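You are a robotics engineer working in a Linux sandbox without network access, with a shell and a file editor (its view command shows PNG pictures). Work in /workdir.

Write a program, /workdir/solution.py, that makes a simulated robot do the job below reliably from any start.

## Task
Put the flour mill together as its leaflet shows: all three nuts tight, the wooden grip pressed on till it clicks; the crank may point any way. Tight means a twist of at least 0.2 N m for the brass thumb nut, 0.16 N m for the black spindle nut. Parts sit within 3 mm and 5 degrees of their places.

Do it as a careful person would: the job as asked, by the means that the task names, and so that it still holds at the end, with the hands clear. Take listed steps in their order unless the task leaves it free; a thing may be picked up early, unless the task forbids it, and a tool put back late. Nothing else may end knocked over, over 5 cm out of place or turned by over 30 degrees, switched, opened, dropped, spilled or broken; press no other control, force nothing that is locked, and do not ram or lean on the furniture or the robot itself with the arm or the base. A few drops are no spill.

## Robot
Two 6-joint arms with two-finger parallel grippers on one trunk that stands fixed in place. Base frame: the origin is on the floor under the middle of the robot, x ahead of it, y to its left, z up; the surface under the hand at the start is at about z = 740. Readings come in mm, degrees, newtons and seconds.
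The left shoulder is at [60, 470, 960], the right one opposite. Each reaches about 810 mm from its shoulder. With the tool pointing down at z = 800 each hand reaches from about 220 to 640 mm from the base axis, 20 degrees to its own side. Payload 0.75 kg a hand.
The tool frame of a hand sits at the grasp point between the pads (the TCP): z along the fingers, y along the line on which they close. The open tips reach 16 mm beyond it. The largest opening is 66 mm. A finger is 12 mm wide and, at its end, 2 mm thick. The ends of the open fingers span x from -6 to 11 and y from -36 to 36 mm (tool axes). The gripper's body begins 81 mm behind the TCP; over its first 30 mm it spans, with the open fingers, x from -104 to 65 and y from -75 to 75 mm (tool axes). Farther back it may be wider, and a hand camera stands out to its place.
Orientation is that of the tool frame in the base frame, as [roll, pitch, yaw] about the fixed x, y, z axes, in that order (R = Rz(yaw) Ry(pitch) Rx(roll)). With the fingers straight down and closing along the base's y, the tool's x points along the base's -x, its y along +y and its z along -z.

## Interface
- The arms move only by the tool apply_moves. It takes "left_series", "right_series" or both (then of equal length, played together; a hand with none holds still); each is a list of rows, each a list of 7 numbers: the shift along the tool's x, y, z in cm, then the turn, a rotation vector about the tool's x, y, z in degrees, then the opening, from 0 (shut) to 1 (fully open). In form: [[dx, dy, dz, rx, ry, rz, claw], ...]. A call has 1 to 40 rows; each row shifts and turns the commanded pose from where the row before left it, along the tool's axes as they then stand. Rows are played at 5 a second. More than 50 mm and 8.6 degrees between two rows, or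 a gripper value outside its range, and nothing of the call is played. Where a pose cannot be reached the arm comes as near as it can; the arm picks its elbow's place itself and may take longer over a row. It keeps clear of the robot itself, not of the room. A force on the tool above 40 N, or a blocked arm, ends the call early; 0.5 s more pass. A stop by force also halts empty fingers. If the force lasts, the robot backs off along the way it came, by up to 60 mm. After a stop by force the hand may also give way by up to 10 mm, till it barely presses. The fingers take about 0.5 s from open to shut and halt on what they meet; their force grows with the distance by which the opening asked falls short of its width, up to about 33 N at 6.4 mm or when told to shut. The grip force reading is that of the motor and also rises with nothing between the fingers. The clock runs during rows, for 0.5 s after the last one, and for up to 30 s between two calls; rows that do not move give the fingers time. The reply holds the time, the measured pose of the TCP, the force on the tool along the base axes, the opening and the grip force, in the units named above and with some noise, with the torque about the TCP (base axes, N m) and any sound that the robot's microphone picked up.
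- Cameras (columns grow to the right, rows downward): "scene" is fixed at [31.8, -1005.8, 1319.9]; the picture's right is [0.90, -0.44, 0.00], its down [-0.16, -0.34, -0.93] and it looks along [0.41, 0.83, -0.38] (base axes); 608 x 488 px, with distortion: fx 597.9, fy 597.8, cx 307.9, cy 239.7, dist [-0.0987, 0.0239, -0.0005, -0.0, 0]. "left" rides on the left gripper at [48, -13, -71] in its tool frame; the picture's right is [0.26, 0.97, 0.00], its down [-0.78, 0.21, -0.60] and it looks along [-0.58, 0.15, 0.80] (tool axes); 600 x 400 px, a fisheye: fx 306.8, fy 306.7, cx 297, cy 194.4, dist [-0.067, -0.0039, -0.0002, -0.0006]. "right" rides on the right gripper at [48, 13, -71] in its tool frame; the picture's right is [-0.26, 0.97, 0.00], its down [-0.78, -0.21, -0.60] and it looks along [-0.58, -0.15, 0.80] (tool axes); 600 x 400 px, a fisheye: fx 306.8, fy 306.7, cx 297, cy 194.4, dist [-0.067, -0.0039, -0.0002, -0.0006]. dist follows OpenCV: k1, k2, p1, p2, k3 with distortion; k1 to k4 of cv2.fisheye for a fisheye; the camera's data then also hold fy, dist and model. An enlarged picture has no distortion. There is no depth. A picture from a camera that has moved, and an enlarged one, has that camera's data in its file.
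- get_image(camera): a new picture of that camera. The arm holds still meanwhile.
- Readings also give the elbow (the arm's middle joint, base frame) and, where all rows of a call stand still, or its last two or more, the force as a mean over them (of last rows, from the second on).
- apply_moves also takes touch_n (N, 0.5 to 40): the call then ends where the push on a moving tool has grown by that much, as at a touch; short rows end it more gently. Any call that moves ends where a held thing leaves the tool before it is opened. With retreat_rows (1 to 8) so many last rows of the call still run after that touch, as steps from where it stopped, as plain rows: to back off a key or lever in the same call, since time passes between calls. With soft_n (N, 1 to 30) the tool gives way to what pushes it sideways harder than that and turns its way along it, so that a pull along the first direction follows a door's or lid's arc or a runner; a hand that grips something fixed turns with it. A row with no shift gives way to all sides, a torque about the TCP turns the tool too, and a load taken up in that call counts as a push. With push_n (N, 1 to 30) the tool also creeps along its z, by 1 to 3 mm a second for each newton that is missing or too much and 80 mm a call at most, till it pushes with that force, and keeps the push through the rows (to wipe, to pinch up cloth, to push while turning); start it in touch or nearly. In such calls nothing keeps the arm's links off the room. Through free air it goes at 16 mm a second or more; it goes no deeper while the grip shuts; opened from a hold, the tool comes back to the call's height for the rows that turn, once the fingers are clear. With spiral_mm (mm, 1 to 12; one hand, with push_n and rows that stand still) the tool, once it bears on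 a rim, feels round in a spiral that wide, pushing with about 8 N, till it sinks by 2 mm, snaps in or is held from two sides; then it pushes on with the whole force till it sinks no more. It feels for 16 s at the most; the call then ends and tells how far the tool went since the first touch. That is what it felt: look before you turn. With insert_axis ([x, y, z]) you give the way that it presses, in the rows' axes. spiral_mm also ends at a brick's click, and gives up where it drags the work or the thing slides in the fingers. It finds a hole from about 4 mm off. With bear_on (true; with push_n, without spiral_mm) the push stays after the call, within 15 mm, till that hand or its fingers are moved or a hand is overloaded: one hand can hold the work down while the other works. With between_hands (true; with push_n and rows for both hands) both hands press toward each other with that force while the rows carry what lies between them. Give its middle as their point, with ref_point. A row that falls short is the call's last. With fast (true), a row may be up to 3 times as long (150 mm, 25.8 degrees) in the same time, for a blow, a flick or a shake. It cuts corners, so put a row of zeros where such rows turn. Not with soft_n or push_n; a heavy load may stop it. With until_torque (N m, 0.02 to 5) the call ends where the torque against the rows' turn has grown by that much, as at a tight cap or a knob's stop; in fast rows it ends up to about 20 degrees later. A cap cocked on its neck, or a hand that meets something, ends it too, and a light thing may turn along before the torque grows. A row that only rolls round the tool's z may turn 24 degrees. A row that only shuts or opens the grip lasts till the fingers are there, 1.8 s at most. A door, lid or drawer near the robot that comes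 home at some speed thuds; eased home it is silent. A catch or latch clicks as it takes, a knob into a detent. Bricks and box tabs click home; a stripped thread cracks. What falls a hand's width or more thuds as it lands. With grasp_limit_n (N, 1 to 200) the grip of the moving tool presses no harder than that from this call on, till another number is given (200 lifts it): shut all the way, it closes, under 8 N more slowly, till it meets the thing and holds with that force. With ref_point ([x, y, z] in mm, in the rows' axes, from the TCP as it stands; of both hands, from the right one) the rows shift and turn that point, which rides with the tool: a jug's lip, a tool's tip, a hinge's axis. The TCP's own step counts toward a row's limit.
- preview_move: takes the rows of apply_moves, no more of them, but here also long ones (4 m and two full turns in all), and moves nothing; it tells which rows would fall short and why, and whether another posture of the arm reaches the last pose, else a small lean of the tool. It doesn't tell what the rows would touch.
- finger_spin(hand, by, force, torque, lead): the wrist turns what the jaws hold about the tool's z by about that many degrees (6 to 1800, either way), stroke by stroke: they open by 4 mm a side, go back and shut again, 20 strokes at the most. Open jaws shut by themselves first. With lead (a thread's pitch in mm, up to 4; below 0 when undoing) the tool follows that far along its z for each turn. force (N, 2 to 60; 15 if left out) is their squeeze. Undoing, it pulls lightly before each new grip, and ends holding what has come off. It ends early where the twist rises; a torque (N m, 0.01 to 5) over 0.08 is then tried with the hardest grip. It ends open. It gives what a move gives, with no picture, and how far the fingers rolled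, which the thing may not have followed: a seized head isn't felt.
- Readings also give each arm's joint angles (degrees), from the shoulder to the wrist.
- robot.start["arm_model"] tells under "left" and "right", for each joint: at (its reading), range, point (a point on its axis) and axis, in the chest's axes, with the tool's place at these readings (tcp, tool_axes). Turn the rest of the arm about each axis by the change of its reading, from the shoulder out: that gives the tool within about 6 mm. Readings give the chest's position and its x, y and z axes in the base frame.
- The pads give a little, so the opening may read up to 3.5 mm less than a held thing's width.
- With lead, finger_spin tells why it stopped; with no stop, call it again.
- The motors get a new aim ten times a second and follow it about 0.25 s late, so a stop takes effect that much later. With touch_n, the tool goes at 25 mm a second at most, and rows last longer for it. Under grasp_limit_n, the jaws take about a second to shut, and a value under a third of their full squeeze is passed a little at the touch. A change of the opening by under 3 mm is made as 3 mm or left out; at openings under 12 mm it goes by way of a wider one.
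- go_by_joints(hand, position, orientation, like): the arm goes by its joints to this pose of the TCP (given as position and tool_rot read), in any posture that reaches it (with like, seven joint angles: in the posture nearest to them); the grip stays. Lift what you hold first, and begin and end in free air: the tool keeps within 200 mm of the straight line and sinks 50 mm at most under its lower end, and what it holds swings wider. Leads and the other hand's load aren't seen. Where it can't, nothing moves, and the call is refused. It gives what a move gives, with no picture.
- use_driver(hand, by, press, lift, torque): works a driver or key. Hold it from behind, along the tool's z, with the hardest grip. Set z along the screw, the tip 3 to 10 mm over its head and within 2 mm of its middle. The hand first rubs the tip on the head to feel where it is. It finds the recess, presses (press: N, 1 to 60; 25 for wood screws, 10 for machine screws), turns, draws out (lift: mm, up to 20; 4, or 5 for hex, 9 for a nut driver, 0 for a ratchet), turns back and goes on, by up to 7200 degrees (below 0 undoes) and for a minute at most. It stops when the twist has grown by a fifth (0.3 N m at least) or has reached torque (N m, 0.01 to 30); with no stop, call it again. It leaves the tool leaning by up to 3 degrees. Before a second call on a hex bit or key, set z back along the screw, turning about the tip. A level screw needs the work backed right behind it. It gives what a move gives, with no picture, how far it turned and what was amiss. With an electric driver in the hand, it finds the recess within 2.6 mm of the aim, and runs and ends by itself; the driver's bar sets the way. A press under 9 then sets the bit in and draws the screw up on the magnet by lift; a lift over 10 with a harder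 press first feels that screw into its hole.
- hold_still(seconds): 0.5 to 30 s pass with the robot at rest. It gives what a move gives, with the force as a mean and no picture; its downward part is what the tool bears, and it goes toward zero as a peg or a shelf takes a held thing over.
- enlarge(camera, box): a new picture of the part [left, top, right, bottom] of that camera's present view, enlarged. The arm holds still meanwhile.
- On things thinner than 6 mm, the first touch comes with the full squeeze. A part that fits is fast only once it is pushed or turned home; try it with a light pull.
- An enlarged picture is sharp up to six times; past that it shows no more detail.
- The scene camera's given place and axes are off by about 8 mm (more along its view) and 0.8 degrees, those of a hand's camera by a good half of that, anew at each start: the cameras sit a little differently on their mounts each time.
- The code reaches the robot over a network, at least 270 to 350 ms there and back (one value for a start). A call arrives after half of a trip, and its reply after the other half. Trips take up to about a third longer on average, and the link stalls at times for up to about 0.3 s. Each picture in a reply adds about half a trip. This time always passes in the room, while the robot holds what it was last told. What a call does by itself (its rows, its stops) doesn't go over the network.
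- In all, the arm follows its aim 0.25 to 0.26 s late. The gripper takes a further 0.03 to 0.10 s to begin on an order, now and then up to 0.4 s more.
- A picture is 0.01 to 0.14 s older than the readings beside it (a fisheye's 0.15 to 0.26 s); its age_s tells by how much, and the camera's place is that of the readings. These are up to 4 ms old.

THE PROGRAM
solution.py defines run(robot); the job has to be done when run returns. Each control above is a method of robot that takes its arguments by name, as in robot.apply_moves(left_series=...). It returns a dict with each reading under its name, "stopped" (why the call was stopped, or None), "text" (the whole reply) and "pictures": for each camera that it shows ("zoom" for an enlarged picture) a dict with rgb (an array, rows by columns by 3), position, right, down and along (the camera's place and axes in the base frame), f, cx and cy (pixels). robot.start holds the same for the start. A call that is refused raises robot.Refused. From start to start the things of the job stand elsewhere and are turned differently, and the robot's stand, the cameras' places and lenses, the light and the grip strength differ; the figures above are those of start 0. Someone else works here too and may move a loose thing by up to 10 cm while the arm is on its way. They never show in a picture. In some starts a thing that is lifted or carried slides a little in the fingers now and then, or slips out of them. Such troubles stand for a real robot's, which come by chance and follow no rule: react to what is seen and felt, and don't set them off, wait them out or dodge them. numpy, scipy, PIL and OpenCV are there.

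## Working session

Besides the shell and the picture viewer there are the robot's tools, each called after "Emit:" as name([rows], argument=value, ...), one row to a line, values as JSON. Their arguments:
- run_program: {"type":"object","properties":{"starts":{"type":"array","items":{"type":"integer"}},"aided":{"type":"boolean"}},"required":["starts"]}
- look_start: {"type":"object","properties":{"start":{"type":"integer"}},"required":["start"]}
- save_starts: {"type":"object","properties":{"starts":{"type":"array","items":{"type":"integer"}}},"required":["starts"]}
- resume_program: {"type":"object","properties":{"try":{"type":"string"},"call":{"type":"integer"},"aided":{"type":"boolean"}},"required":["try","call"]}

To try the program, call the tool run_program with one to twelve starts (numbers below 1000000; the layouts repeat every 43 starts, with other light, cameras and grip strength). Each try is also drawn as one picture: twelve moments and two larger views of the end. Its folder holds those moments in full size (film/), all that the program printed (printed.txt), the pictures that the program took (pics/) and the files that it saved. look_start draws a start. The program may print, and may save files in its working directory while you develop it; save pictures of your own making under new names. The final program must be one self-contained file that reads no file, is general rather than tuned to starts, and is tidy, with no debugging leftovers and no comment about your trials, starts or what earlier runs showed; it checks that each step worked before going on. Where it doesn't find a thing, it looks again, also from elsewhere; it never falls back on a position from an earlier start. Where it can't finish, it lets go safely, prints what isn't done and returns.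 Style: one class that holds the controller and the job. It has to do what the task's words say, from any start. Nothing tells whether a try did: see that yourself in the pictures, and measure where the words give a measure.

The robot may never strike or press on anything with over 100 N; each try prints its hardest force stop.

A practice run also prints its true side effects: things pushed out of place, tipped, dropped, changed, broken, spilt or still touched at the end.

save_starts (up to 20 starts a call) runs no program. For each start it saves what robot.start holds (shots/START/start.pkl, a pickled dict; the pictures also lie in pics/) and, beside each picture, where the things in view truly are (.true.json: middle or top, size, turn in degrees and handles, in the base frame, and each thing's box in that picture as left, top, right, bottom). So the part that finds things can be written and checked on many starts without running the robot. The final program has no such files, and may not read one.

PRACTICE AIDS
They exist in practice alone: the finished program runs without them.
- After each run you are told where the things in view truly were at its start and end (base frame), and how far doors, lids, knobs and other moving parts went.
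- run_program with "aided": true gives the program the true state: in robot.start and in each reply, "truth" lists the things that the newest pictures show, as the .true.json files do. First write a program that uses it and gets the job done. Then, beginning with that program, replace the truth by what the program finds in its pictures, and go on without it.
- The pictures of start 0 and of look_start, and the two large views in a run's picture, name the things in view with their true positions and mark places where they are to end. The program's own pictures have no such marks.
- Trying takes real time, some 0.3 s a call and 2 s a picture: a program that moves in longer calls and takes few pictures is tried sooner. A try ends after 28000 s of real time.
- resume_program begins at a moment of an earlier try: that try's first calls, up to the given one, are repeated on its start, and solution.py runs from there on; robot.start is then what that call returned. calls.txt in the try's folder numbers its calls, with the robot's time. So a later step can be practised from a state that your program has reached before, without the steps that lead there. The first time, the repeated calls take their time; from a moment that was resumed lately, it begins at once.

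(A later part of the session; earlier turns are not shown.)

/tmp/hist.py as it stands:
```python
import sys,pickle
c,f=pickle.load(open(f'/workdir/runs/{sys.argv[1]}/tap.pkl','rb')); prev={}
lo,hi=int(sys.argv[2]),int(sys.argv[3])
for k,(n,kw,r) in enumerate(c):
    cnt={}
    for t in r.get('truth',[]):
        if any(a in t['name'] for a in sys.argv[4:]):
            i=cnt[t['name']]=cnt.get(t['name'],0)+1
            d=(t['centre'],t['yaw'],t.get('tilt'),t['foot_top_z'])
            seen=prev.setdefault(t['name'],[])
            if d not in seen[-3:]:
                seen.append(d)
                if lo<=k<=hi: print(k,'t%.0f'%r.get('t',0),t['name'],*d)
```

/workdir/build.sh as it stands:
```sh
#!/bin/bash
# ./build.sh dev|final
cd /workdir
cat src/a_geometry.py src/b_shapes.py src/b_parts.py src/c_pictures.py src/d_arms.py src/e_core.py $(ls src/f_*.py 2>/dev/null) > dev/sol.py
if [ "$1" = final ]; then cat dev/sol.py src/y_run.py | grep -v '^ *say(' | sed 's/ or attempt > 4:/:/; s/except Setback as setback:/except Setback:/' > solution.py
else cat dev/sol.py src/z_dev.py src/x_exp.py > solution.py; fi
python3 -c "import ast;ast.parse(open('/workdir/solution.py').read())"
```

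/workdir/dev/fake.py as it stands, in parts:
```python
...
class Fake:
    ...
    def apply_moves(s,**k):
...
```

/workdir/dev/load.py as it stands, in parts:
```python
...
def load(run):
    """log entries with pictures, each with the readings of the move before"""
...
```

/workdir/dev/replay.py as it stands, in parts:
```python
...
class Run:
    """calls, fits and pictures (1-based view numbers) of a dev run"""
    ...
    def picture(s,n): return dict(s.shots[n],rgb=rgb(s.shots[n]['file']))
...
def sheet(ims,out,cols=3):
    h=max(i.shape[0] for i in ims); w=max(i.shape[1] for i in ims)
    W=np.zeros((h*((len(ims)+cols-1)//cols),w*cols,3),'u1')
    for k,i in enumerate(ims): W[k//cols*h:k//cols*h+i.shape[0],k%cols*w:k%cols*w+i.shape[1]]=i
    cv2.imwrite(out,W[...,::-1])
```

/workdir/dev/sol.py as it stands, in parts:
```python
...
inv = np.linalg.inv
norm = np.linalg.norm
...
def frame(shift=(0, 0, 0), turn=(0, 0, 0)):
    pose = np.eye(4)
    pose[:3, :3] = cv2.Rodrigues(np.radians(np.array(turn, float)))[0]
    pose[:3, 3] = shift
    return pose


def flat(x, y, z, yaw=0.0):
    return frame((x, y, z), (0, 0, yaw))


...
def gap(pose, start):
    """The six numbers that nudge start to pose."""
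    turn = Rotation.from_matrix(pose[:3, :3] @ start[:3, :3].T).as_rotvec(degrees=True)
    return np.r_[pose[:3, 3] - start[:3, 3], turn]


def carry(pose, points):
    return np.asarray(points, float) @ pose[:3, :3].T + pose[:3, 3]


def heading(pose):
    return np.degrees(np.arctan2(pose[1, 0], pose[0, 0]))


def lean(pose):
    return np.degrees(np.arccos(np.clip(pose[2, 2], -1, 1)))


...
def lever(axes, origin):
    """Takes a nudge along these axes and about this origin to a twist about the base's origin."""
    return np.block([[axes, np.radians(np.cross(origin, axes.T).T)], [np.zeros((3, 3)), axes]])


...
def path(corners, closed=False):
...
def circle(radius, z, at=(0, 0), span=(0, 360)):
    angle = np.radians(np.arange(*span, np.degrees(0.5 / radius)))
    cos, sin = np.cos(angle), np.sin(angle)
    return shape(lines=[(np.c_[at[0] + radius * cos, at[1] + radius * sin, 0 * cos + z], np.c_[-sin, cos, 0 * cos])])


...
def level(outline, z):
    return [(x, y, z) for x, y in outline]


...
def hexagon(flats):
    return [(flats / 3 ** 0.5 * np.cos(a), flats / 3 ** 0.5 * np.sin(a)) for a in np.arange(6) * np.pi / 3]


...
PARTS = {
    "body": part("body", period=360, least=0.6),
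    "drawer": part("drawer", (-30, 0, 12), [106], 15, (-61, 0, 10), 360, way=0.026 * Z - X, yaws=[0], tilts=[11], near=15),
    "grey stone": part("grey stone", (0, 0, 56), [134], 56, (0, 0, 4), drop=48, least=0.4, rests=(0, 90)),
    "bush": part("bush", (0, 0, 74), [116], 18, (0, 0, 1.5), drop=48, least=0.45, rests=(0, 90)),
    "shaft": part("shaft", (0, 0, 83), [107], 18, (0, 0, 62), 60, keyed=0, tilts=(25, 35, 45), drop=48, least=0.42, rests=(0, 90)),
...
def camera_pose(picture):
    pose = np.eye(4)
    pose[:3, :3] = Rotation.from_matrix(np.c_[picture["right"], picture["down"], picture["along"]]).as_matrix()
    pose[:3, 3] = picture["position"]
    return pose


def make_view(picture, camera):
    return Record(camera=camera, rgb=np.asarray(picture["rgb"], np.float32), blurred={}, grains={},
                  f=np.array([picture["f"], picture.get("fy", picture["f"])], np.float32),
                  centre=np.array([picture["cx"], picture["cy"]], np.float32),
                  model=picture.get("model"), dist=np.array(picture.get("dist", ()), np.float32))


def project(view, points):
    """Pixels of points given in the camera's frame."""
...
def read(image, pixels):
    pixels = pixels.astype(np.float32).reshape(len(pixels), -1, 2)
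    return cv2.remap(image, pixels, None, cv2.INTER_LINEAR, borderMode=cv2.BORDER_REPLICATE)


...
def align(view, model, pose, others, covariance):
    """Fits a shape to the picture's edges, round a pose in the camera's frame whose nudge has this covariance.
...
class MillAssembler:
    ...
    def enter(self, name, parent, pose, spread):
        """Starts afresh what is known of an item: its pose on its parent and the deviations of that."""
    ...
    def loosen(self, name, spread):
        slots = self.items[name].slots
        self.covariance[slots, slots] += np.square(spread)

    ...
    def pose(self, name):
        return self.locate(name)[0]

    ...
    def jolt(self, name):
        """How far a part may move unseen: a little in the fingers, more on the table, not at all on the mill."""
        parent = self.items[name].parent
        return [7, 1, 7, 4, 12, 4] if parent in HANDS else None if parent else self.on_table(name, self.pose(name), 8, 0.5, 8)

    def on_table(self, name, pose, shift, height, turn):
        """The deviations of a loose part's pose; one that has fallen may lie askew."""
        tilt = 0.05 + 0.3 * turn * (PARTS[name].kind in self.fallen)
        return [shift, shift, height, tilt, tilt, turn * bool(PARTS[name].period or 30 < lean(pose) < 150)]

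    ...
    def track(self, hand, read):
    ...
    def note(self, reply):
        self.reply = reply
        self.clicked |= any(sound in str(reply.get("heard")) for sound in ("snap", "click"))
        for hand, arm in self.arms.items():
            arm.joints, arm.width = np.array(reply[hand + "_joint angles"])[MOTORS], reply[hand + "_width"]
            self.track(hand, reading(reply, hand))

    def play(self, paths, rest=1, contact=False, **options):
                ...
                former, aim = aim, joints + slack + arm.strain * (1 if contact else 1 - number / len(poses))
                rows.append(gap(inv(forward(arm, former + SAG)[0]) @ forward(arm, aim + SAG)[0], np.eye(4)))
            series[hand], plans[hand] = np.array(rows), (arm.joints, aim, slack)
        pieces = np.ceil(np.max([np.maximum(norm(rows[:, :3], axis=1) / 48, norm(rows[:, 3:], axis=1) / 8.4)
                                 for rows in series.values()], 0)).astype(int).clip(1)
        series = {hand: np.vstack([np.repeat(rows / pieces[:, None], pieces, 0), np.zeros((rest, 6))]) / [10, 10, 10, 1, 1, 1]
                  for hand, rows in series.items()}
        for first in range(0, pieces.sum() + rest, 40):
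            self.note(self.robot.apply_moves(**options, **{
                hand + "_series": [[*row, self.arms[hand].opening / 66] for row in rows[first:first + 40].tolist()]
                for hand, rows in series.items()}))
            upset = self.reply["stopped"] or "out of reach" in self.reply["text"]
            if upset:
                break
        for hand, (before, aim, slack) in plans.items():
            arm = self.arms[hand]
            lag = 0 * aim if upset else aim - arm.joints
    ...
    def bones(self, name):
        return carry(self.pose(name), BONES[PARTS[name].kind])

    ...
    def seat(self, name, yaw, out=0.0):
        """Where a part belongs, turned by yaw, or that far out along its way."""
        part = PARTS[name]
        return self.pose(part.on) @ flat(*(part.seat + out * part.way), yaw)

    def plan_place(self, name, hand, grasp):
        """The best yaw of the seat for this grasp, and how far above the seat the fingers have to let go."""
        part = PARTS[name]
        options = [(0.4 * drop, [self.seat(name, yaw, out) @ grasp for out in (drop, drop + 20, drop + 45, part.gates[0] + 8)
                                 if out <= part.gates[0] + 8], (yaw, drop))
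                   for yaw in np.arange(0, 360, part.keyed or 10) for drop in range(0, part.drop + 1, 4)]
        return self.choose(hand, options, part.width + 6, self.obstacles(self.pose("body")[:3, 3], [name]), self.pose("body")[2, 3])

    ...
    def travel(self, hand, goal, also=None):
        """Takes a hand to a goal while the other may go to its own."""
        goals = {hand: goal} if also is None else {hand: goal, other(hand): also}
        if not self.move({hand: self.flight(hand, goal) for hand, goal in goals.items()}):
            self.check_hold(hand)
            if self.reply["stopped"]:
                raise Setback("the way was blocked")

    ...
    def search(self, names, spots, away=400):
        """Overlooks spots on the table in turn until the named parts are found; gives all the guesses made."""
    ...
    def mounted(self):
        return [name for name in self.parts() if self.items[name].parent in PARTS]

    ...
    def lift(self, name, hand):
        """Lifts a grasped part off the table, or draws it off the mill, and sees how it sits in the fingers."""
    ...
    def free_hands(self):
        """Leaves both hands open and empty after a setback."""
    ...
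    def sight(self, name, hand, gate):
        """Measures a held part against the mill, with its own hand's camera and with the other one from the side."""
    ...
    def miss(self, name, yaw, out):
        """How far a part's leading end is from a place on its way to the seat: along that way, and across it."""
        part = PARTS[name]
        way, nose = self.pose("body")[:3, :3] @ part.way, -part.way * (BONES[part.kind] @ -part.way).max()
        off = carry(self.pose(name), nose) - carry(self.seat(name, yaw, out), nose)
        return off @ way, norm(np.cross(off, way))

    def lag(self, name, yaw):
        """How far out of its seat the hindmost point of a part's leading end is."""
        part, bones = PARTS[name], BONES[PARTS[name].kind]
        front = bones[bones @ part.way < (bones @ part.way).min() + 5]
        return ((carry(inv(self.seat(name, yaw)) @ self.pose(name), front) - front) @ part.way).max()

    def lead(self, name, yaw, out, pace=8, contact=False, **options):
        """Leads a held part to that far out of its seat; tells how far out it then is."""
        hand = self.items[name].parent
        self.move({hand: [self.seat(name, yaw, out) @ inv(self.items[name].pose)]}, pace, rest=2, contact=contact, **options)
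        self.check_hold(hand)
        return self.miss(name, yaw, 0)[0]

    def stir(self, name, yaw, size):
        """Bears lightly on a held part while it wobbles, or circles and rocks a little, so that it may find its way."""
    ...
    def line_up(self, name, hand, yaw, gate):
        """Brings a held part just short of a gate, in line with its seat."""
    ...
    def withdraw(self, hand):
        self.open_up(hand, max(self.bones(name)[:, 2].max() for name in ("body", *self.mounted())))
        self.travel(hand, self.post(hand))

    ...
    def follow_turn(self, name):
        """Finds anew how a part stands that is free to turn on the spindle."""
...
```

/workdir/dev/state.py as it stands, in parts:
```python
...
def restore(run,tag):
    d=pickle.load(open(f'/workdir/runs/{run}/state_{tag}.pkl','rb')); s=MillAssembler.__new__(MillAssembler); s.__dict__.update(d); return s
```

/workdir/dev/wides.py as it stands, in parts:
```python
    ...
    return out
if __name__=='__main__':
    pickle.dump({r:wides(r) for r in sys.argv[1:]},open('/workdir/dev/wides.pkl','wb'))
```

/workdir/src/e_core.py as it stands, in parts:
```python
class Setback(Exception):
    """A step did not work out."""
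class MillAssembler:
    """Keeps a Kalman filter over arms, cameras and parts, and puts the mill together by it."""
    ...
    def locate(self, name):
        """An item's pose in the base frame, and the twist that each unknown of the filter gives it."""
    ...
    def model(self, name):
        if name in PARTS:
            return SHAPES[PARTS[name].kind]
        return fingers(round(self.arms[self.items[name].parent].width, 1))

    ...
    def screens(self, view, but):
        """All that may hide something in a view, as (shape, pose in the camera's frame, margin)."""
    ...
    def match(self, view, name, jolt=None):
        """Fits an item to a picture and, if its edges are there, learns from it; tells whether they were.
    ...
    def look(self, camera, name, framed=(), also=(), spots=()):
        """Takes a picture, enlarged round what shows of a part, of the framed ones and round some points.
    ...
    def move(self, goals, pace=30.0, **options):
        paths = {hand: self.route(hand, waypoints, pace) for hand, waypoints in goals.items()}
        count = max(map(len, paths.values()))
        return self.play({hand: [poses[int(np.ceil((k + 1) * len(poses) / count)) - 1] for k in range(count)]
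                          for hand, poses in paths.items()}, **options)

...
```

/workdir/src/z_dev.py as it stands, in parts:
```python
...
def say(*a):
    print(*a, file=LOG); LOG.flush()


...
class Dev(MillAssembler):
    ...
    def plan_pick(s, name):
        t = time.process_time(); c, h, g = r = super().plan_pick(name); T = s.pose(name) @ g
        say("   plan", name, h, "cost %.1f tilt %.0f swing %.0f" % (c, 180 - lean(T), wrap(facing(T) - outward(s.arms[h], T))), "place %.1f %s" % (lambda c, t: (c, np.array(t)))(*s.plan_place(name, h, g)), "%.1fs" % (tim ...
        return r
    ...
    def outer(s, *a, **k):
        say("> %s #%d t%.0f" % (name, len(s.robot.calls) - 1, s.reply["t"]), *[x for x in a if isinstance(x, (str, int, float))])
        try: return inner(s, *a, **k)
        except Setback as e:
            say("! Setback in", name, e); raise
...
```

```bash
cd /workdir && cat > /tmp/cbias.py <<'E'
import sys,glob,re,pickle,numpy as np
np.set_printoptions(precision=2,suppress=True)
for run in sys.argv[1:]:
  for d in sorted(glob.glob(f'/workdir/runs/{run}_*')):
    try: c,f=pickle.load(open(d+'/tap.pkl','rb'))
    except: continue
    L=open(d+'/log.txt').read().split('\n'); p=run=='044'; k=0; out=[]
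    axis=[t['centre'][:2] for n,kw,r in c[-400:] for t in r.get('truth',[]) if t['name'] in('drive shaft','red mill body','black spindle nut','grey millstone','red bridge bar') and abs(t['centre'][1])<25 and t['centre'][0]<330]
    for l in L:
        if l.startswith('> pass_gate'): p='crank' in l
        m=re.match(r'   #(\d+)',l)
        if m: k=int(m[1])
        if p and l.startswith('   miss'):
            g=np.array(l.split('] [')[1].strip(' ]').split(),float)
            t=[t for t in c[k][2].get('truth',[]) if t['name']=='mill crank']
            if not t: continue
            t=t[0]; a=np.radians(t['yaw']+90); ex,ey=np.array([np.cos(a),np.sin(a)]),np.array([-np.sin(a),np.cos(a)])
            hub=np.array(t['centre'][:2])+36.5*ey; e=hub-np.mean(axis,0)-g[:2]
            out.append([e@ex,e@ey])
    if out: print(d[14:],len(out),'true-est (across, along)',np.mean(out,0))
E
python3 /tmp/cbias.py 039 042 043 044 045; python3 - <<'E'
import sys,pickle,cv2,numpy as np
sys.path.insert(0,'/workdir/dev')
ims=[cv2.imread(f'/workdir/runs/045_start60/v{n}.jpg') for n in (261,262)]
cv2.imwrite('/tmp/o.png',np.hstack(ims))
E
awk '/checkpoint thumb nut 2/,0' runs/045_start60/log.txt | grep "v26[012] " | grep -v hidden | sed 's/ \+/ /g'
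```

```text
039_start0 1 true-est (across, along) [ 0.22 -1.39]
039_start4 1 true-est (across, along) [ 0.77 -0.22]
039_start6 3 true-est (across, along) [ 0.64 -1.81]
042_start10 3 true-est (across, along) [ 1.47 -0.29]
042_start12 5 true-est (across, along) [-2.93 -1.37]
042_start7 2 true-est (across, along) [ 1.2  -1.44]
042_start8 2 true-est (across, along) [ 0.43 -0.71]
043_start13 5 true-est (across, along) [ 0.97 -0.93]
043_start15 1 true-est (across, along) [ 1.13 -0.74]
043_start18 1 true-est (across, along) [-0.09 -1.32]
044_start13 36 true-est (across, along) [ 0.16 -0.29]
045_start19 1 true-est (across, along) [-0.07  0.17]
045_start52 3 true-est (across, along) [-0.86 -1.15]
045_start55 2 true-est (across, along) [ 1.13 -0.08]
045_start57 1 true-est (across, along) [ 1.17 -1.39]
045_start59 4 true-est (across, along) [ 0.08 -0.52]
045_start60 18 true-est (across, along) [-1.   -1.96]
 v260 left crank ok 0.76 n 308 u5.7 [-0.5 -0.6 0.2 0.6 -0.1 -0. ] 0.2s
 v260 left body REJ 0.39 n 43 u2.1 [-0.1 -0.2 0.1 0. -0. 0. ] 0.0s
 v260 left shaft ok 0.67 n 211 u6.6 [ 0.5 0.7 0.1 -0. -0. -0.6] 0.1s
 v260 left hopper ok 0.86 n 155 u5.0 [-0.1 -0.3 0.2 -0.2 0. -0. ] 0.1s
 v260 left bridge ok 0.86 n 145 u3.0 [-0.1 0.3 0.1 -0. 0. 0. ] 0.1s
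 v260 left thumb nut 1 ok 0.84 n 29 u1.9 [ 0.1 -0.1 0.1 -0. 0. -0. ] 0.0s
 v260 left thumb nut 2 ok 0.69 n 127 u1.9 [ 0.1 0.1 -0.2 0.1 0. 0. ] 0.0s
 v261 right crank ok 0.87 n 363 u1.5 [ 0. -0. 0. -0.4 0.1 -0.1] 0.1s
 v261 right body ok 0.88 n 421 u1.9 [ 0.3 0.5 -0.2 0.1 -0. -0.1] 0.1s
 v261 right hopper ok 0.84 n 260 u3.8 [-0.1 -0.3 0.2 0.2 -0.1 -0. ] 0.1s
 v261 right pillar 1 ok 0.83 n 17 u0.6 [-0. -0. 0. -0. 0. 0.] 0.0s
 v261 right pillar 2 ok 0.79 n 24 u0.8 [-0. -0.1 -0. -0. 0. -0. ] 0.0s
 v261 right bridge ok 0.74 n 218 u2.9 [ 0.1 0.1 0.2 -0. -0. 0. ] 0.1s
 v261 right thumb nut 1 ok 0.78 n 36 u0.3 [ 0. 0. -0. 0. -0. 0.] 0.0s
 v261 right thumb nut 2 ok 0.83 n 136 u1.6 [ 0. 0.1 0. -0. -0. 0. ] 0.1s
 v262 left crank ok 0.56 n 305 u3.7 [-0.2 -0.2 0.3 0.3 -0. -0.1] 0.2s
 v262 left body REJ 0.56 n 20 u2.3 [ 0.2 -0.2 0.1 0. 0. -0. ] 0.0s
 v262 left shaft ok 0.70 n 167 u3.6 [ 0.1 0.6 -0. 0. -0. 0.3] 0.1s
 v262 left hopper ok 0.88 n 201 u3.9 [-0.1 -0.1 0.2 -0.1 0. -0. ] 0.1s
 v262 left bridge ok 0.85 n 179 u1.6 [-0.1 0.2 0. -0. 0. 0. ] 0.1s
 v262 left thumb nut 1 ok 0.67 n 92 u1.2 [-0. -0.1 0. 0. 0.1 0. ] 0.1s
 v262 left thumb nut 2 ok 0.65 n 126 u1.3 [ 0.1 0. -0.1 0. 0. 0. ] 0.1s
```

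View /tmp/o.png

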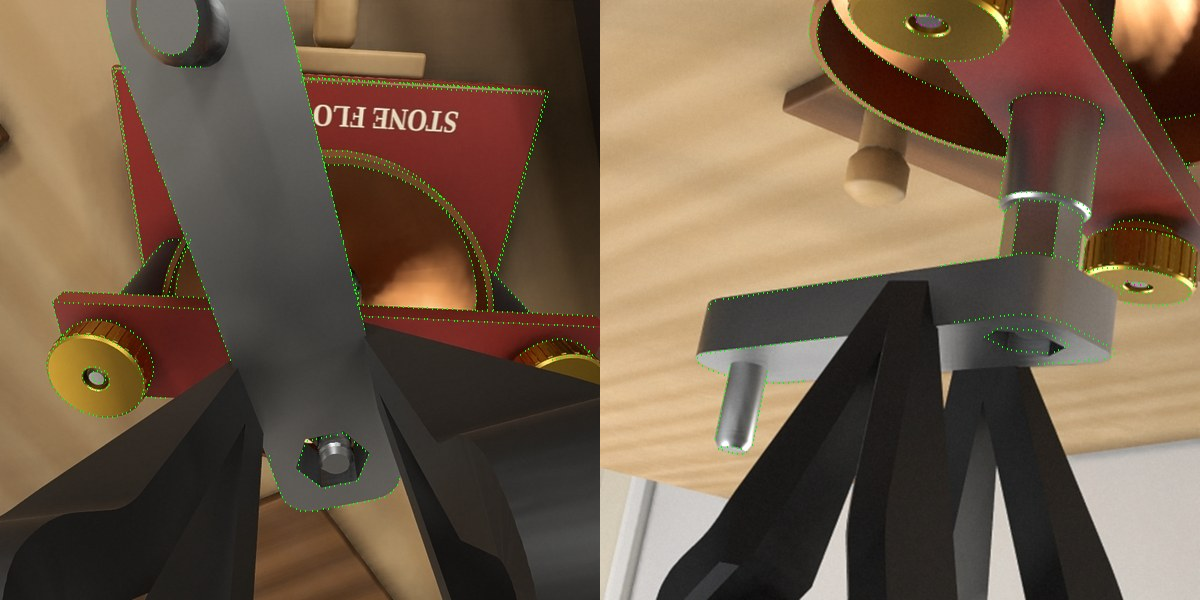

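```bash
cd /workdir && cat dev/replay.py dev/state.py
```

```text
import sys,pickle,os,glob,json,numpy as np,cv2
sys.path.insert(0,'/workdir/dev')
np.set_printoptions(precision=2, suppress=True, linewidth=220)
NAMES={'red mill body':'body','flour drawer':'drawer','grey millstone':'grey stone','brass bush':'bush','drive shaft':'shaft','beige millstone':'beige stone','wooden stone casing':'casing','copper hopper':'hopper','black pillar':'pillar','red bridge bar':'bridge','mill crank':'crank','brass thumb nut':'thumb nut','black spindle nut':'spindle nut','wooden crank grip':'grip'}
def rgb(f): return cv2.imread(f)[...,::-1].copy()
class Run:
    """calls, fits and pictures (1-based view numbers) of a dev run"""
    class Refused(Exception): pass
    def __init__(s,run):
        s.dir=d=f'/workdir/runs/{run}'; s.calls,s.fits=pickle.load(open(d+'/tap.pkl','rb'))
        files=sorted(glob.glob(d+'/pics/*.png'),key=lambda f:int(os.path.basename(f).split('_')[0]))
        s.start=s.calls[0][2]; s.shots=[None]; files=[f for f in files if not os.path.basename(f).startswith('000_')]
        for c,p in s.start['pictures'].items(): p['rgb']=rgb(f'{d}/pics/000_{c}.png') if os.path.exists(f'{d}/pics/000_{c}.png') else None
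        files=files[len(files)-sum(len(r['pictures']) for _,_,r in s.calls[1:]):]
        for k,(name,kw,r) in enumerate(s.calls[1:],1):
            for c,p in r['pictures'].items(): p['file']=files[len(s.shots)-1]; p['camera']=kw['camera']; p['call']=k; s.shots.append(p)
        s.k=0
    def picture(s,n): return dict(s.shots[n],rgb=rgb(s.shots[n]['file']))
    def __getattr__(s,name):
        def call(**kw):
            s.k+=1; n,_,r=s.calls[s.k]; assert n==name,(s.k,n,name)
            return dict(r,pictures={c:dict(p,rgb=rgb(p['file'])) for c,p in r['pictures'].items()})
        return call
def truth(start):
    import sol
    out=[]
    for t in json.load(open(f'/workdir/shots/{start%43}/pics/000_scene.true.json'))['things']:
        if t['name'] in NAMES:
            n=NAMES[t['name']]; T=sol.flat(*t['centre'][:2],t['foot_top_z'][0],t['yaw']+90)
            out.append((n,T@sol.flat(2,38,0) if n=='crank' else T))
    return out
def sheet(ims,out,cols=3):
    h=max(i.shape[0] for i in ims); w=max(i.shape[1] for i in ims)
    W=np.zeros((h*((len(ims)+cols-1)//cols),w*cols,3),'u1')
    for k,i in enumerate(ims): W[k//cols*h:k//cols*h+i.shape[0],k%cols*w:k%cols*w+i.shape[1]]=i
    cv2.imwrite(out,W[...,::-1])
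import sys; sys.path.insert(0,'/workdir/dev')
from replay import *; from sol import *
def restore(run,tag):
    d=pickle.load(open(f'/workdir/runs/{run}/state_{tag}.pkl','rb')); s=MillAssembler.__new__(MillAssembler); s.__dict__.update(d); return s
```

```bash
cd /workdir && cat > /tmp/cre.py <<'E'
import sys; sys.path.insert(0,'/workdir/dev')
from state import *
import sol,re,collections
sol.say=lambda *a:None
RUNS="039_start0 039_start4 039_start6 042_start10 042_start7 042_start8 043_start13 043_start15 043_start18 045_start19 045_start52 045_start55 045_start57 045_start59 045_start60".split()
def replay(run,sight,pairs=4,hook=None):
    R=Run(run); s=restore(run,'thumbnut2'); s.fallen=set()
    log=open(R.dir+'/log.txt').read(); c0=int(re.search(r'checkpoint thumb nut 2 call (\d+)',log)[1])
    byview=collections.defaultdict(list)
    for f in R.fits: byview[f['view']].append(f)
    vno={p['call']:n for n,p in enumerate(R.shots) if p}
    axis=[]
    for n,kw,r in R.calls[c0-60:c0+200]:
        T=r.get('truth',[])
        axis+=[(t['name'],*t['centre'][:2]) for t in T if t['name'] in('drive shaft','red mill body','grey millstone','red bridge bar')]
        for nm in('brass thumb nut','black pillar'):
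            P=[t['centre'][:2] for t in T if t['name']==nm and t['centre'][0]<400]
            if len(P)==2: axis.append((nm,*np.mean(P,0)))
    axis=np.mean([np.mean([a[1:] for a in axis if a[0]==nm][:8],0) for nm in {a[0] for a in axis}],0)
    held=False; out=[]; n_pairs=0; own=None
    for k in range(c0+1,len(R.calls)):
        name,kw,r=R.calls[k]
        if k in vno:
            p=R.picture(vno[k]); cam=p['camera']; s.track(cam,camera_pose(p)@inv(s.arms[cam].mount)); v=make_view(p,cam+' camera'); F=byview[vno[k]]; names=[f['name'] for f in F]
            if held and cam=='right' and 'body' in names: own=v; n_pairs+=1
            elif own is not None: sight(s,own,v); hook and hook(s,own,v,n_pairs); own=None
            else:
                for f in F:
                    if f['name']=='shaft' and cam=='left': s.items['shaft'].pose=s.items['shaft'].pose@flat(0,0,0,heading(inv(s.pose('shaft'))@f['cam']@f['pose'])); s.loosen('shaft',[0,0,0,0,0,3])
                    if f['name']=='crank' and not held: s.items['crank'].pose=f['cam']@f['before']; s.loosen('crank',s.on_table('crank',s.pose('crank'),1,.3,1))
                    s.match(v,f['name'],s.jolt(f['name']))
            if n_pairs>pairs: break
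        else:
            s.note(r)
            if not held and kw.get('right_series',[[1]*7])[0][6]==0:
                held=True; h=inv(s.pose('right'))@s.pose('crank'); h[1,3]=0; s.enter('crank','right',h,[1,.7,1,1.5,2,2])
            if held and r['right_width']>28: break
        t=[t for t in r.get('truth',[]) if t['name']=='mill crank']
        if n_pairs>=2 and own is None and t and name=='apply_moves' and t[0].get('tilt',0)<=2 and abs(lean(s.pose('crank'))-t[0].get('tilt',0))<2.5:
            t=t[0]; T=s.pose('crank'); B=carry(T,[[0,-87,0],[0,14,0]]).mean(0)-T[:3,3]
            e=np.array(t['centre'][:2])-B[:2]-axis-(T[:2,3]-s.seat('crank',0,12)[:2,3])
            out.append([e@T[:2,0],e@T[:2,1],t['foot_top_z'][0]-740-(s.bones('crank')[:,2].min()-s.pose('body')[2,3])])
    return np.mean(out,0),len(out)
def base(s,own,side,skip=()):
    s.loosen("body", [0.2, 0.2, 0.05, 0.01, 0.01, 0.05]); s.loosen('crank', [0.1, 0.1, 0.1, 0.2, 0.3, 0.1]); s.loosen('shaft',[0,0,0,0,0,2])
    rest=[k for k in s.mounted() if k not in('drawer',*skip)]
    for v in (own,side):
        s.match(v,'crank',s.jolt('crank') if v is own else None)
        for k in('body',*rest): s.match(v,k)
def study(sight,runs=RUNS,**k):
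    E=[]
    for run in runs:
        e,n=replay(run,sight,**k); E.append(e)
    E=np.array(E); print(E.T.round(1)); print('mean',E.mean(0),'sd',E.std(0),flush=True)
if __name__=='__main__': study(base)
E
time timeout 560 python3 /tmp/cre.py
```

```text
numpy/_core/fromnumeric.py:3860: RuntimeWarning: Mean of empty slice.
  return _methods._mean(a, axis=axis, dtype=dtype,
numpy/_core/_methods.py:144: RuntimeWarning: invalid value encountered in scalar divide
  ret = ret.dtype.type(ret / rcount)
Traceback (most recent call last):
  File "/tmp/cre.py", line 55, in <module>
    if __name__=='__main__': study(base)
                             ~~~~~^^^^^^
  File "/tmp/cre.py", line 54, in study
    E=np.array(E); print(E.T.round(1)); print('mean',E.mean(0),'sd',E.std(0),flush=True)
ValueError: setting an array element with a sequence. The requested array has an inhomogeneous shape after 1 dimensions. The detected shape was (15,) + inhomogeneous part.

real	1m30.031s
user	1m28.729s
sys	0m1.087s
```

```bash
cd /workdir && sed -i 's/    return np.mean(out,0),len(out)/    return (np.mean(out,0) if out else np.full(3,np.nan)),len(out)/; s/E.mean(0)/np.nanmean(E,0)/; s/E.std(0)/np.nanstd(E,0)/' /tmp/cre.py && cat > /tmp/v1.py <<'E'
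from cre import *
study(base)
study(lambda s,o,v: base(s,o,v,('hopper','casing','beige stone','grey stone')))
E
cat > /tmp/v2.py <<'E'
from cre import *
def fit(self, view, name, jolt=0):
    (camera, camera_twist), (pose, twist) = self.locate(view.camera), self.locate(name)
    effects = inv(lever(camera[:3, :3], pose[:3, 3])) @ (twist - camera_twist)
    own = effects[:, self.items[name].slots] * jolt
    ray=np.r_[(inv(camera)@pose)[:3,3],0,0,0]*RAY
    return align(view, self.model(name), inv(camera) @ pose, self.screens(view, name),
                 effects @ self.covariance @ effects.T + own @ own.T+np.outer(ray,ray)), effects
MillAssembler.fit=fit
for RAY in (0.01,0.03): study(base)
E
cd /tmp; (timeout 560 python3 v1.py > v1.txt 2>&1 &) ; timeout 560 python3 v2.py; sleep 5; cat v1.txt
```

```text
[[ 1.2  nan  0.4  0.7  0.8  nan  1.5  0.5  0.3 -0.8 -1.2  2.1  1.5  nan -0.6]
 [-1.5  nan -1.6 -0.5 -1.7  nan -1.8 -0.  -1.9 -0.3 -2.4  1.3 -1.6  nan -2.2]
 [-1.3  nan -1.7 -1.9 -0.9  nan -1.5 -1.2 -1.8 -1.7 -1.6 -1.4 -2.   nan -2.1]]
mean [ 0.54 -1.19 -1.59] sd [0.95 1.04 0.35]
[[ 0.7  nan  0.4  0.6  0.8  nan  1.6  0.6  0.3 -0.8 -1.2  1.5  1.5  nan -0.6]
 [-1.1  nan -1.6 -0.6 -1.7  nan -1.7 -0.4 -1.9 -0.3 -2.3  1.4 -1.6  nan -2.2]
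 [-1.3  nan -1.6 -1.9 -0.8  nan -1.6 -1.4 -1.8 -1.7 -1.6 -1.  -2.1  nan -2. ]]
mean [ 0.46 -1.18 -1.56] sd [0.88 1.   0.37]
[[ 1.   nan  0.4  1.4  0.8  nan  1.5  0.9  0.1 -0.5 -1.4  2.4  1.2  nan -0.7]
 [-1.4  nan -1.8 -0.6 -1.9  nan -2.  -0.2 -2.1 -0.3 -2.5  1.3 -1.6  nan -2.4]
 [-1.3  nan -1.8 -2.2 -0.8  nan -1.3 -1.8 -1.5 -1.7 -1.2 -2.  -2.3  nan -1.9]]
mean [ 0.59 -1.29 -1.64] sd [1.04 1.1  0.43]
[[ 0.9  nan  0.3  1.   0.9  nan  1.6  1.   0.1 -0.4 -1.3  2.4  1.3  nan -0.6]
 [-1.3  nan -1.6 -0.5 -1.8  nan -2.  -0.  -2.  -0.4 -2.5  1.2 -1.4  nan -2.1]
 [-1.3  nan -1.8 -2.2 -1.   nan -1.5 -1.8 -1.6 -1.8 -1.4 -1.9 -2.3  nan -2.1]]
mean [ 0.61 -1.21 -1.73] sd [0.99 1.02 0.38]
```

```bash
cd /workdir && cat > /tmp/tip.py <<'E'
from cre import *
ims=[]
for run in ['045_start60','045_start57','045_start52','045_start55','043_start13','043_start15','045_start19','045_start59']:
    R=Run(run); c0=int(re.search(r'checkpoint thumb nut 2 call (\d+)',open(R.dir+'/log.txt').read())[1])
    V=sorted({f['view'] for f in R.fits if f['name']=='body' and f['camera']=='right camera' and R.shots[f['view']]['call']>c0+8})
    n=V[1]; p=R.picture(n); v=make_view(p,'right camera'); W=[f for f in R.fits if f['view']==n][-1]['world']
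    c=project(v,carry(W['crank'],[[0,0,12.]]))[0]; S=4; h=42
    x0,y0=(c-h).astype(int); im=cv2.resize(p['rgb'][y0:y0+2*h,x0:x0+2*h],None,fx=S,fy=S,interpolation=cv2.INTER_CUBIC)
    im=np.clip(255*(im/255.)**0.7,0,255).astype('u1')
    a=np.radians(np.arange(0,360,20))
    for T,P,col in((W['body'],np.c_[2.6*np.cos(a),2.6*np.sin(a),190.3+0*a],(255,0,0)),(W['crank'],np.array(level(hexagon(14.2),12)),(0,255,0))):
        for u in ((project(v,carry(T,P))-[x0,y0]+.5)*S).astype(int): cv2.circle(im,tuple(map(int,u)),2,col,-1)
    cv2.putText(im,run[2:],(4,16),0,.5,(255,255,0)); ims.append(im)
sheet(ims,'/tmp/o.png',4)
E
cd /tmp && timeout 300 python3 tip.py
```

```text
(no output)
```

View /tmp/o.png

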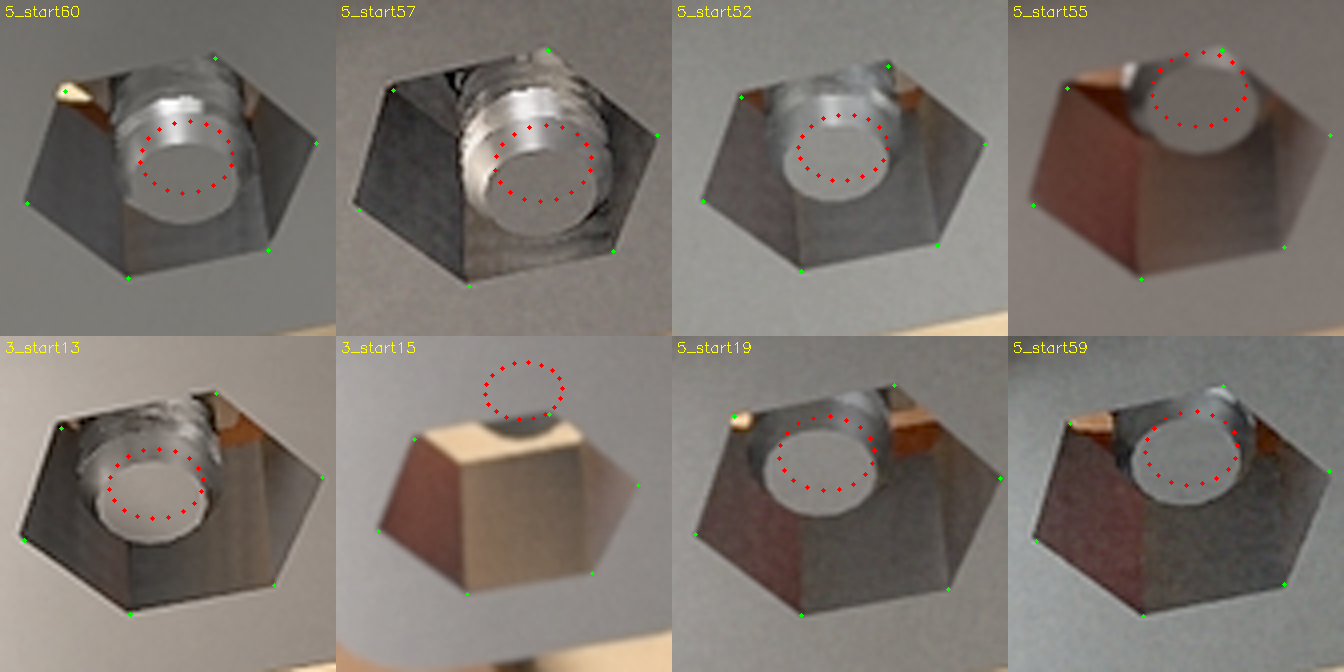

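```bash
cd /workdir && cat > /tmp/offs.py <<'E'
from cre import *
D=collections.defaultdict(list)
for run in RUNS[3:]:
  for tag in ('thumbnut2',):
    s=restore(run,tag)
    for n in ('grey stone','bush','shaft','casing','hopper','pillar 1','pillar 2','bridge','thumb nut 1','thumb nut 2'):
        D[n].append(np.r_[s.items[n].pose[:3,3]-PARTS[n].seat, s.items[n].pose[:2,2]*57.3])
    D['body'].append(np.r_[0,0,s.pose('body')[2,3]-740,s.pose('body')[:2,2]*57.3])
for n,v in D.items(): print('%-12s'%n,np.mean(v,0),np.std(v,0))
E
cd /tmp; timeout 200 python3 offs.py; python3 - <<'E'
import pickle
c,f=pickle.load(open('/workdir/runs/045_start57/tap.pkl','rb'))
seen={}
for n,kw,r in c[600:]:
    for t in r.get('truth',[]): seen[t['name']]=t
for t in seen.values(): print(t['name'],t['foot_top_z'],t.get('size'))
E
```

```text
grey stone   [ 0.09 -0.16 -0.3   0.09  0.39] [0.42 0.36 0.13 0.16 0.17]
bush         [0.06 0.09 0.05 0.08 0.11] [0.31 0.35 0.08 0.11 0.08]
shaft        [ 0.   -0.23 -0.13 -0.03  0.01] [0.24 0.29 0.21 0.04 0.1 ]
casing       [-0.15  0.3   0.23  0.2  -0.28] [0.9  0.66 0.17 0.07 0.22]
hopper       [-0.06 -0.56 -0.    0.01  0.11] [0.77 0.58 0.23 0.04 0.1 ]
pillar 1     [ 0.39 -0.04 -0.23  0.    0.07] [0.39 0.44 0.19 0.07 0.12]
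pillar 2     [ 0.18 -0.51 -0.15 -0.01  0.14] [0.29 0.37 0.21 0.24 0.13]
bridge       [ 0.26 -0.03 -0.19  0.3   0.1 ] [0.5  0.48 0.18 0.18 0.13]
thumb nut 1  [ 0.07 -0.07  0.29  0.27  0.94] [0.17 0.13 0.24 0.59 0.63]
thumb nut 2  [ 0.   -0.43  0.66  0.1   0.49] [0.54 0.34 0.41 0.56 0.76]
body         [ 0.    0.    0.01 -0.1   0.  ] [0.   0.   0.33 0.17 0.09]
red mill body [740.0, 930.0] [160.0, 136.0, 190.0]
flour drawer [751.0, 786.0] [68.0, 136.0, 35.0]
grey millstone [795.0, 813.0] [56.0, 56.0, 18.0]
brass bush [813.0, 822.0] [18.0, 18.0, 9.0]
drive shaft [822.0, 918.0] [20.0, 23.0, 96.0]
beige millstone [813.0, 833.0] [56.0, 56.0, 20.0]
wooden stone casing [795.0, 837.0] [80.0, 80.0, 42.0]
copper hopper [834.0, 875.0] [102.0, 102.0, 41.0]
black pillar [795.0, 877.0] [18.0, 18.0, 82.0]
red bridge bar [877.0, 885.0] [156.0, 30.0, 8.0]
mill crank [901.0, 937.0] [97.0, 29.0, 30.0]
brass thumb nut [885.0, 899.0] [26.0, 26.0, 14.0]
black spindle nut [919.0, 936.0] [34.0, 34.0, 17.0]
wooden crank grip [912.0, 954.0] [26.0, 26.0, 40.0]
```

```bash
cd /workdir && cat > /tmp/tip2.py <<'E'
from cre import *
ims=[]
for run in ['045_start60','045_start57','045_start52','043_start13']:
    R=Run(run); c0=int(re.search(r'checkpoint thumb nut 2 call (\d+)',open(R.dir+'/log.txt').read())[1])
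    V=sorted({f['view'] for f in R.fits if R.shots[f['view']]['call']>c0})
    for n in V[:2]:
        p=R.picture(n); v=make_view(p,'x'); W=[f for f in R.fits if f['view']==n][-1]['world']
        c=project(v,carry(W['body'],[[0,0,181.]]))[0]; h=int(17*v.f[0]/norm(carry(W['body'],[0,0,181.]))); S=168/h
        x0,y0=(c-h).astype(int); im=cv2.resize(cv2.copyMakeBorder(p['rgb'],200,200,200,200,0)[y0+200:y0+2*h+200,x0+200:x0+2*h+200],(336,336),interpolation=cv2.INTER_CUBIC)
        a=np.radians(np.arange(0,360,30))
        for T,P,col in((W['body'],np.c_[2.6*np.cos(a),2.6*np.sin(a),190.3+0*a],(255,0,0)),(W['shaft'],np.array(level(hexagon(13.3),96)),(0,255,0))):
            for u in ((project(v,carry(T,P))-[x0,y0]+.5)*S).astype(int): cv2.circle(im,tuple(map(int,u)),2,col,-1)
        cv2.putText(im,run[2:],(4,16),0,.5,(255,255,0)); ims.append(im)
sheet(ims,'/tmp/o.png',4)
E
cd /tmp && timeout 300 python3 tip2.py
```

```text
(no output)
```

View /tmp/o.png

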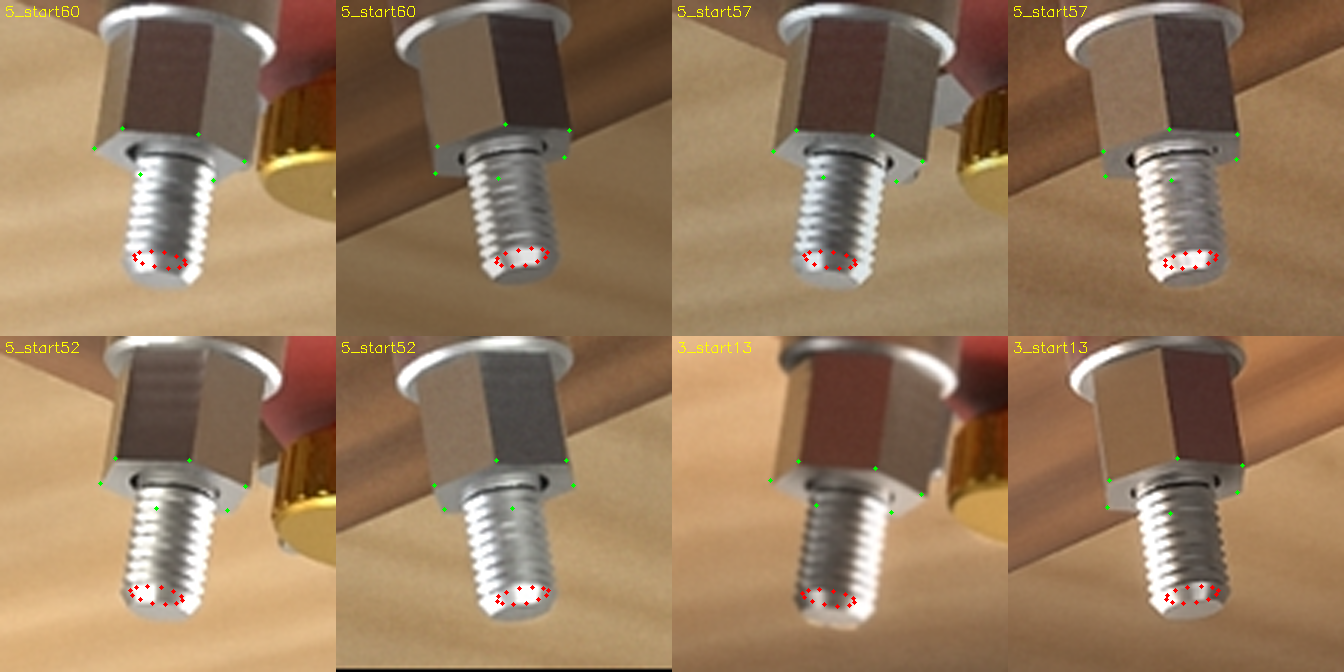

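```bash
cd /workdir && for d in runs/039_* runs/042_* runs/043_* runs/045_*; do awk -v d=${d#runs/} '/^> pass_gate/{p=($5 ~ /crank/)} /^> (inspect|grasp|stand_up)/{p=0} p&&/right to/{prev=last; last=$0} p && /^   out/{print d, last; exit}' $d/log.txt | sed 's/ \+/ /g; s/right to.*err//; s/ w 2.*//'; done; echo; awk '/right to/{last=$0} /^TRIAL.*mode/{print ($0 ~ /seen [0-8]\./ ? "IN " : "out"), $4, last}' runs/044_start13/log.txt | sed 's/ \+/ /g; s/#.*err//; s/ w 2.*//' | grep "^IN"; echo; awk '/^> pass_gate/{p=($5 ~ /crank/)} p&&/right to/{last=$0} p&&/gate 12 lag/{print last}' runs/045_start60/log.txt | sed 's/.*err \[//; s/\].*//' | awk '{printf "(%s,%s) ",$1,$2}'
```

```text
039_start0 #705  [ 0.2 0.8 1.3 0.1 0.1 -0. ] F [ 0. -1. 6.]
039_start4 #937  [ 0.5 -0.5 1.9 0. -0.1 -0.2] F [-3. -8. 3.]
039_start6 #740  [-0.5 0.2 2. 0. 0.1 0. ] F [ -6. -11. -2.]
042_start10 #786  [-1.1 1.3 1.6 0.5 0.1 0.1] F [ -5. -12. -1.]
042_start12 #839  [-0.9 -0.1 1.3 0.2 -0.3 0.2] F [-2. -5. 7.]
042_start7 #769  [-0.1 0. 0.8 -0.1 -0.1 0.4] F [ -6. -10. -1.]
042_start8 #747  [-0.4 0.8 1.3 0.1 -0.2 -0. ] F [ -6. -13. -1.]
043_start13 #1073  [-1. 0.1 1.8 0.1 -0.1 0.2] F [1. 1. 4.]
043_start15 #800  [-0.4 0.3 1.7 0.4 -0.3 0.2] F [ -6. -10. 0.]
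043_start18 #790  [ 0.2 0.6 1.4 0.1 -0.1 -0.2] F [-3. -5. 0.]
045_start19 #781  [ 0.7 0.4 1.7 0.3 -0.1 -0.3] F [2. 3. 8.]
045_start52 #799  [ 1.1 0.7 2. 0.2 -0.1 0.3] F [0. 2. 2.]
045_start55 #782  [ 0.7 1.2 3.2 0. -0.2 0.2] F [-1. -1. 5.]
045_start57 #765  [-0.4 0. 1.5 -0.1 -0.2 -0.1] F [0. 2. 6.]
045_start59 #857  [ 0.8 1.1 1.5 0.1 -0. -0.1] F [ 2. 3. 13.]

IN 0  [-1. -0.4 2.4 -0.1 0.1 0. ] F [-0. 0. 2.]
IN 2  [-0. -1.4 -3.2 -0.3 0. 0.1] F [ 6. 13. -2.]
IN 0  [ 0.2 0.8 1.1 0.1 -0.1 -0.1] F [1. 1. 2.]
IN 1  [ 0.7 -0.1 -1.3 -0. 0.2 0.4] F [ -6. -13. -3.]
IN 0  [-0.4 0.8 1.2 0.3 0.1 0.2] F [-5. -9. -1.]
IN 2  [ 0.2 -0.2 -4.6 -0.4 0. -0.1] F [ 7. 13. 1.]
IN 1  [1.1 0.1 0.5 0. 0.3 0.1] F [ -4. -10. -2.]
IN 1  [ 0.4 -0.6 -1.4 -0.2 0.1 -0.1] F [ 8. 16. -0.]
IN 2  [ 0.5 0.8 -1.1 0.1 0.3 -0. ] F [ 6. 13. -1.]
IN 1  [-0.5 0.4 -0.3 0.4 -0.2 0.4] F [-5. -9. -3.]
IN 0  [-0. 0.2 -0.3 0.1 0.1 -0.1] F [-1. -1. 1.]
IN 2  [ 0.8 0.6 0.7 0.1 0.1 -0.1] F [ 5. 11. -0.]

(1.3,1.3) (1.2,1.1) (0.9,1.4) (1.2,0.4) (0.1,0.9) (1.2,0.) (1.,1.1) (1.1,0.5) (0.8,0.7) (0.5,-0.3) (0.5,0.9) (0.9,0.4) (0.1,1.7) (1.4,1.1) (0.5,0.8) (1.5,1.3) (0.1,0.7) (-0.,1.5) (0.8,0.3) (2.7,-0.1) (0.7,1.7) (0.5,1.4) (0.1,0.) (0.1,0.2) (0.2,0.3) (0.9,0.3) (1.7,0.2) (0.5,0.9) (0.3,0.4) (-0.1,0.7) (0.,0.) (0.4,0.1) (0.5,0.8) (0.7,0.1) (0.6,-0.5) 
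```

```bash
cd /workdir && python3 /tmp/hist.py 045_start60 740 1139 "drive shaft" | sed 's/drive shaft//; s/\.0//g' | awk '{printf "%s:%s%s%s ",$1,$3,$4,$6}' | cut -c1-700; echo; grep "turn shaft" runs/045_start60/log.txt | tail -6 | awk '{printf "%.1f ",$3}'; grep "checkpoint thumb nut 2" runs/045_start60/log.txt; cat > src/x_exp.py <<'E'
def experiment(s):
    name = "crank"
    PARTS[name].spot = (0, -6, 2); PARTS[name].width = 26
    s.stray = np.zeros(3); seat = s.seat
    s.seat = lambda name, yaw, out=0.0: seat(name, yaw, out) @ frame(s.stray)
    def take():
        s.follow_turn("shaft")
        cost, hand, grasp = s.plan_pick(name)
        s.grasp(name, cost, hand, grasp); s.lift(name, hand)
        yaw, drop = s.plan_place(name, hand, inv(s.items[name].pose))[1]
        s.travel(hand, s.seat(name, yaw, 28) @ inv(s.items[name].pose))
        return hand, yaw
    hand, yaw = take()
    for trial in range(36):
        mode = trial % 3 == 2
        s.stray = np.array([(0, 0, 0), (0, 1, 0), (0, 0, 0), (0.8, 1.6, 0), (0, 2, 0), (0, 0, 0)][trial % 6], float)
        try:
            s.line_up(name, hand, yaw, 12)
            lags = []
            if not mode:
                s.lead(name, yaw, 6, 4, True); lags.append(s.lag(name, yaw))
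                if lags[0] > 9:
                    s.stir(name, yaw, 1); lags.append(s.lag(name, yaw))
            else:
                s.note(s.robot.apply_moves(**{hand + "_series": [[0] * 7] * 2}, push_n=6, spiral_mm=3)); lags.append(s.lag(name, yaw))
            s.look(hand, name)
            slid = gap(inv(s.items[name].pose), inv(s.arms[hand].taken.hold))
            say("TRIAL", trial, "spiral" if mode else s.stray[:2], np.round(lags, 1), "seen %.1f" % s.lag(name, yaw), "at", (inv(seat(name, yaw)) @ s.pose(name))[:2, 3].round(1), "slid %.1f" % slid[3], [(t["yaw"], t.get("tilt")) for n in ("shaft", "crank", "body") for t in s.robot.true.get(n, [])])
            s.move({hand: [flat(0, 0, 23 - s.miss(name, yaw, 0)[0]) @ s.pose(hand)]}, 5)
            if norm(slid[3:5]) > 12: raise Setback("slid")
        except Setback as e:
            say("TRIAL", trial, e); s.free_hands(); s.withdraw(hand); hand, yaw = take()
E
./build.sh dev; echo "/workdir/runs/045_start60/state_thumbnut2.pkl $(grep 'checkpoint thumb nut 2' runs/045_start60/log.txt | awk '{print $NF}')" > resume.txt; cat resume.txt
```

```text
778:[302,-5,-162 838:[302,-6,-163 891:[302,-5,-163 900:[302,-5,-163 902:[302,-6,-162 903:[302,-5,-162 924:[302,-5,-162 991:[302,-6,-163 1006:[302,-5,-163 1055:[301,-6,-163 1057:[302,-5,-162 1060:[302,-6,-162 1061:[302,-5,-161 1096:[301,-5,-161 1100:[302,-5,-162 1103:[302,-6,-162 1113:[302,-5,-161 1115:[302,-6,-161 1116:[302,-6,-161 1130:[302,-5,-161 

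-102.9 -102.9 -103.1 -102.5 -103.6 -102.1 checkpoint thumb nut 2 call 751
/workdir/runs/045_start60/state_thumbnut2.pkl 751
```

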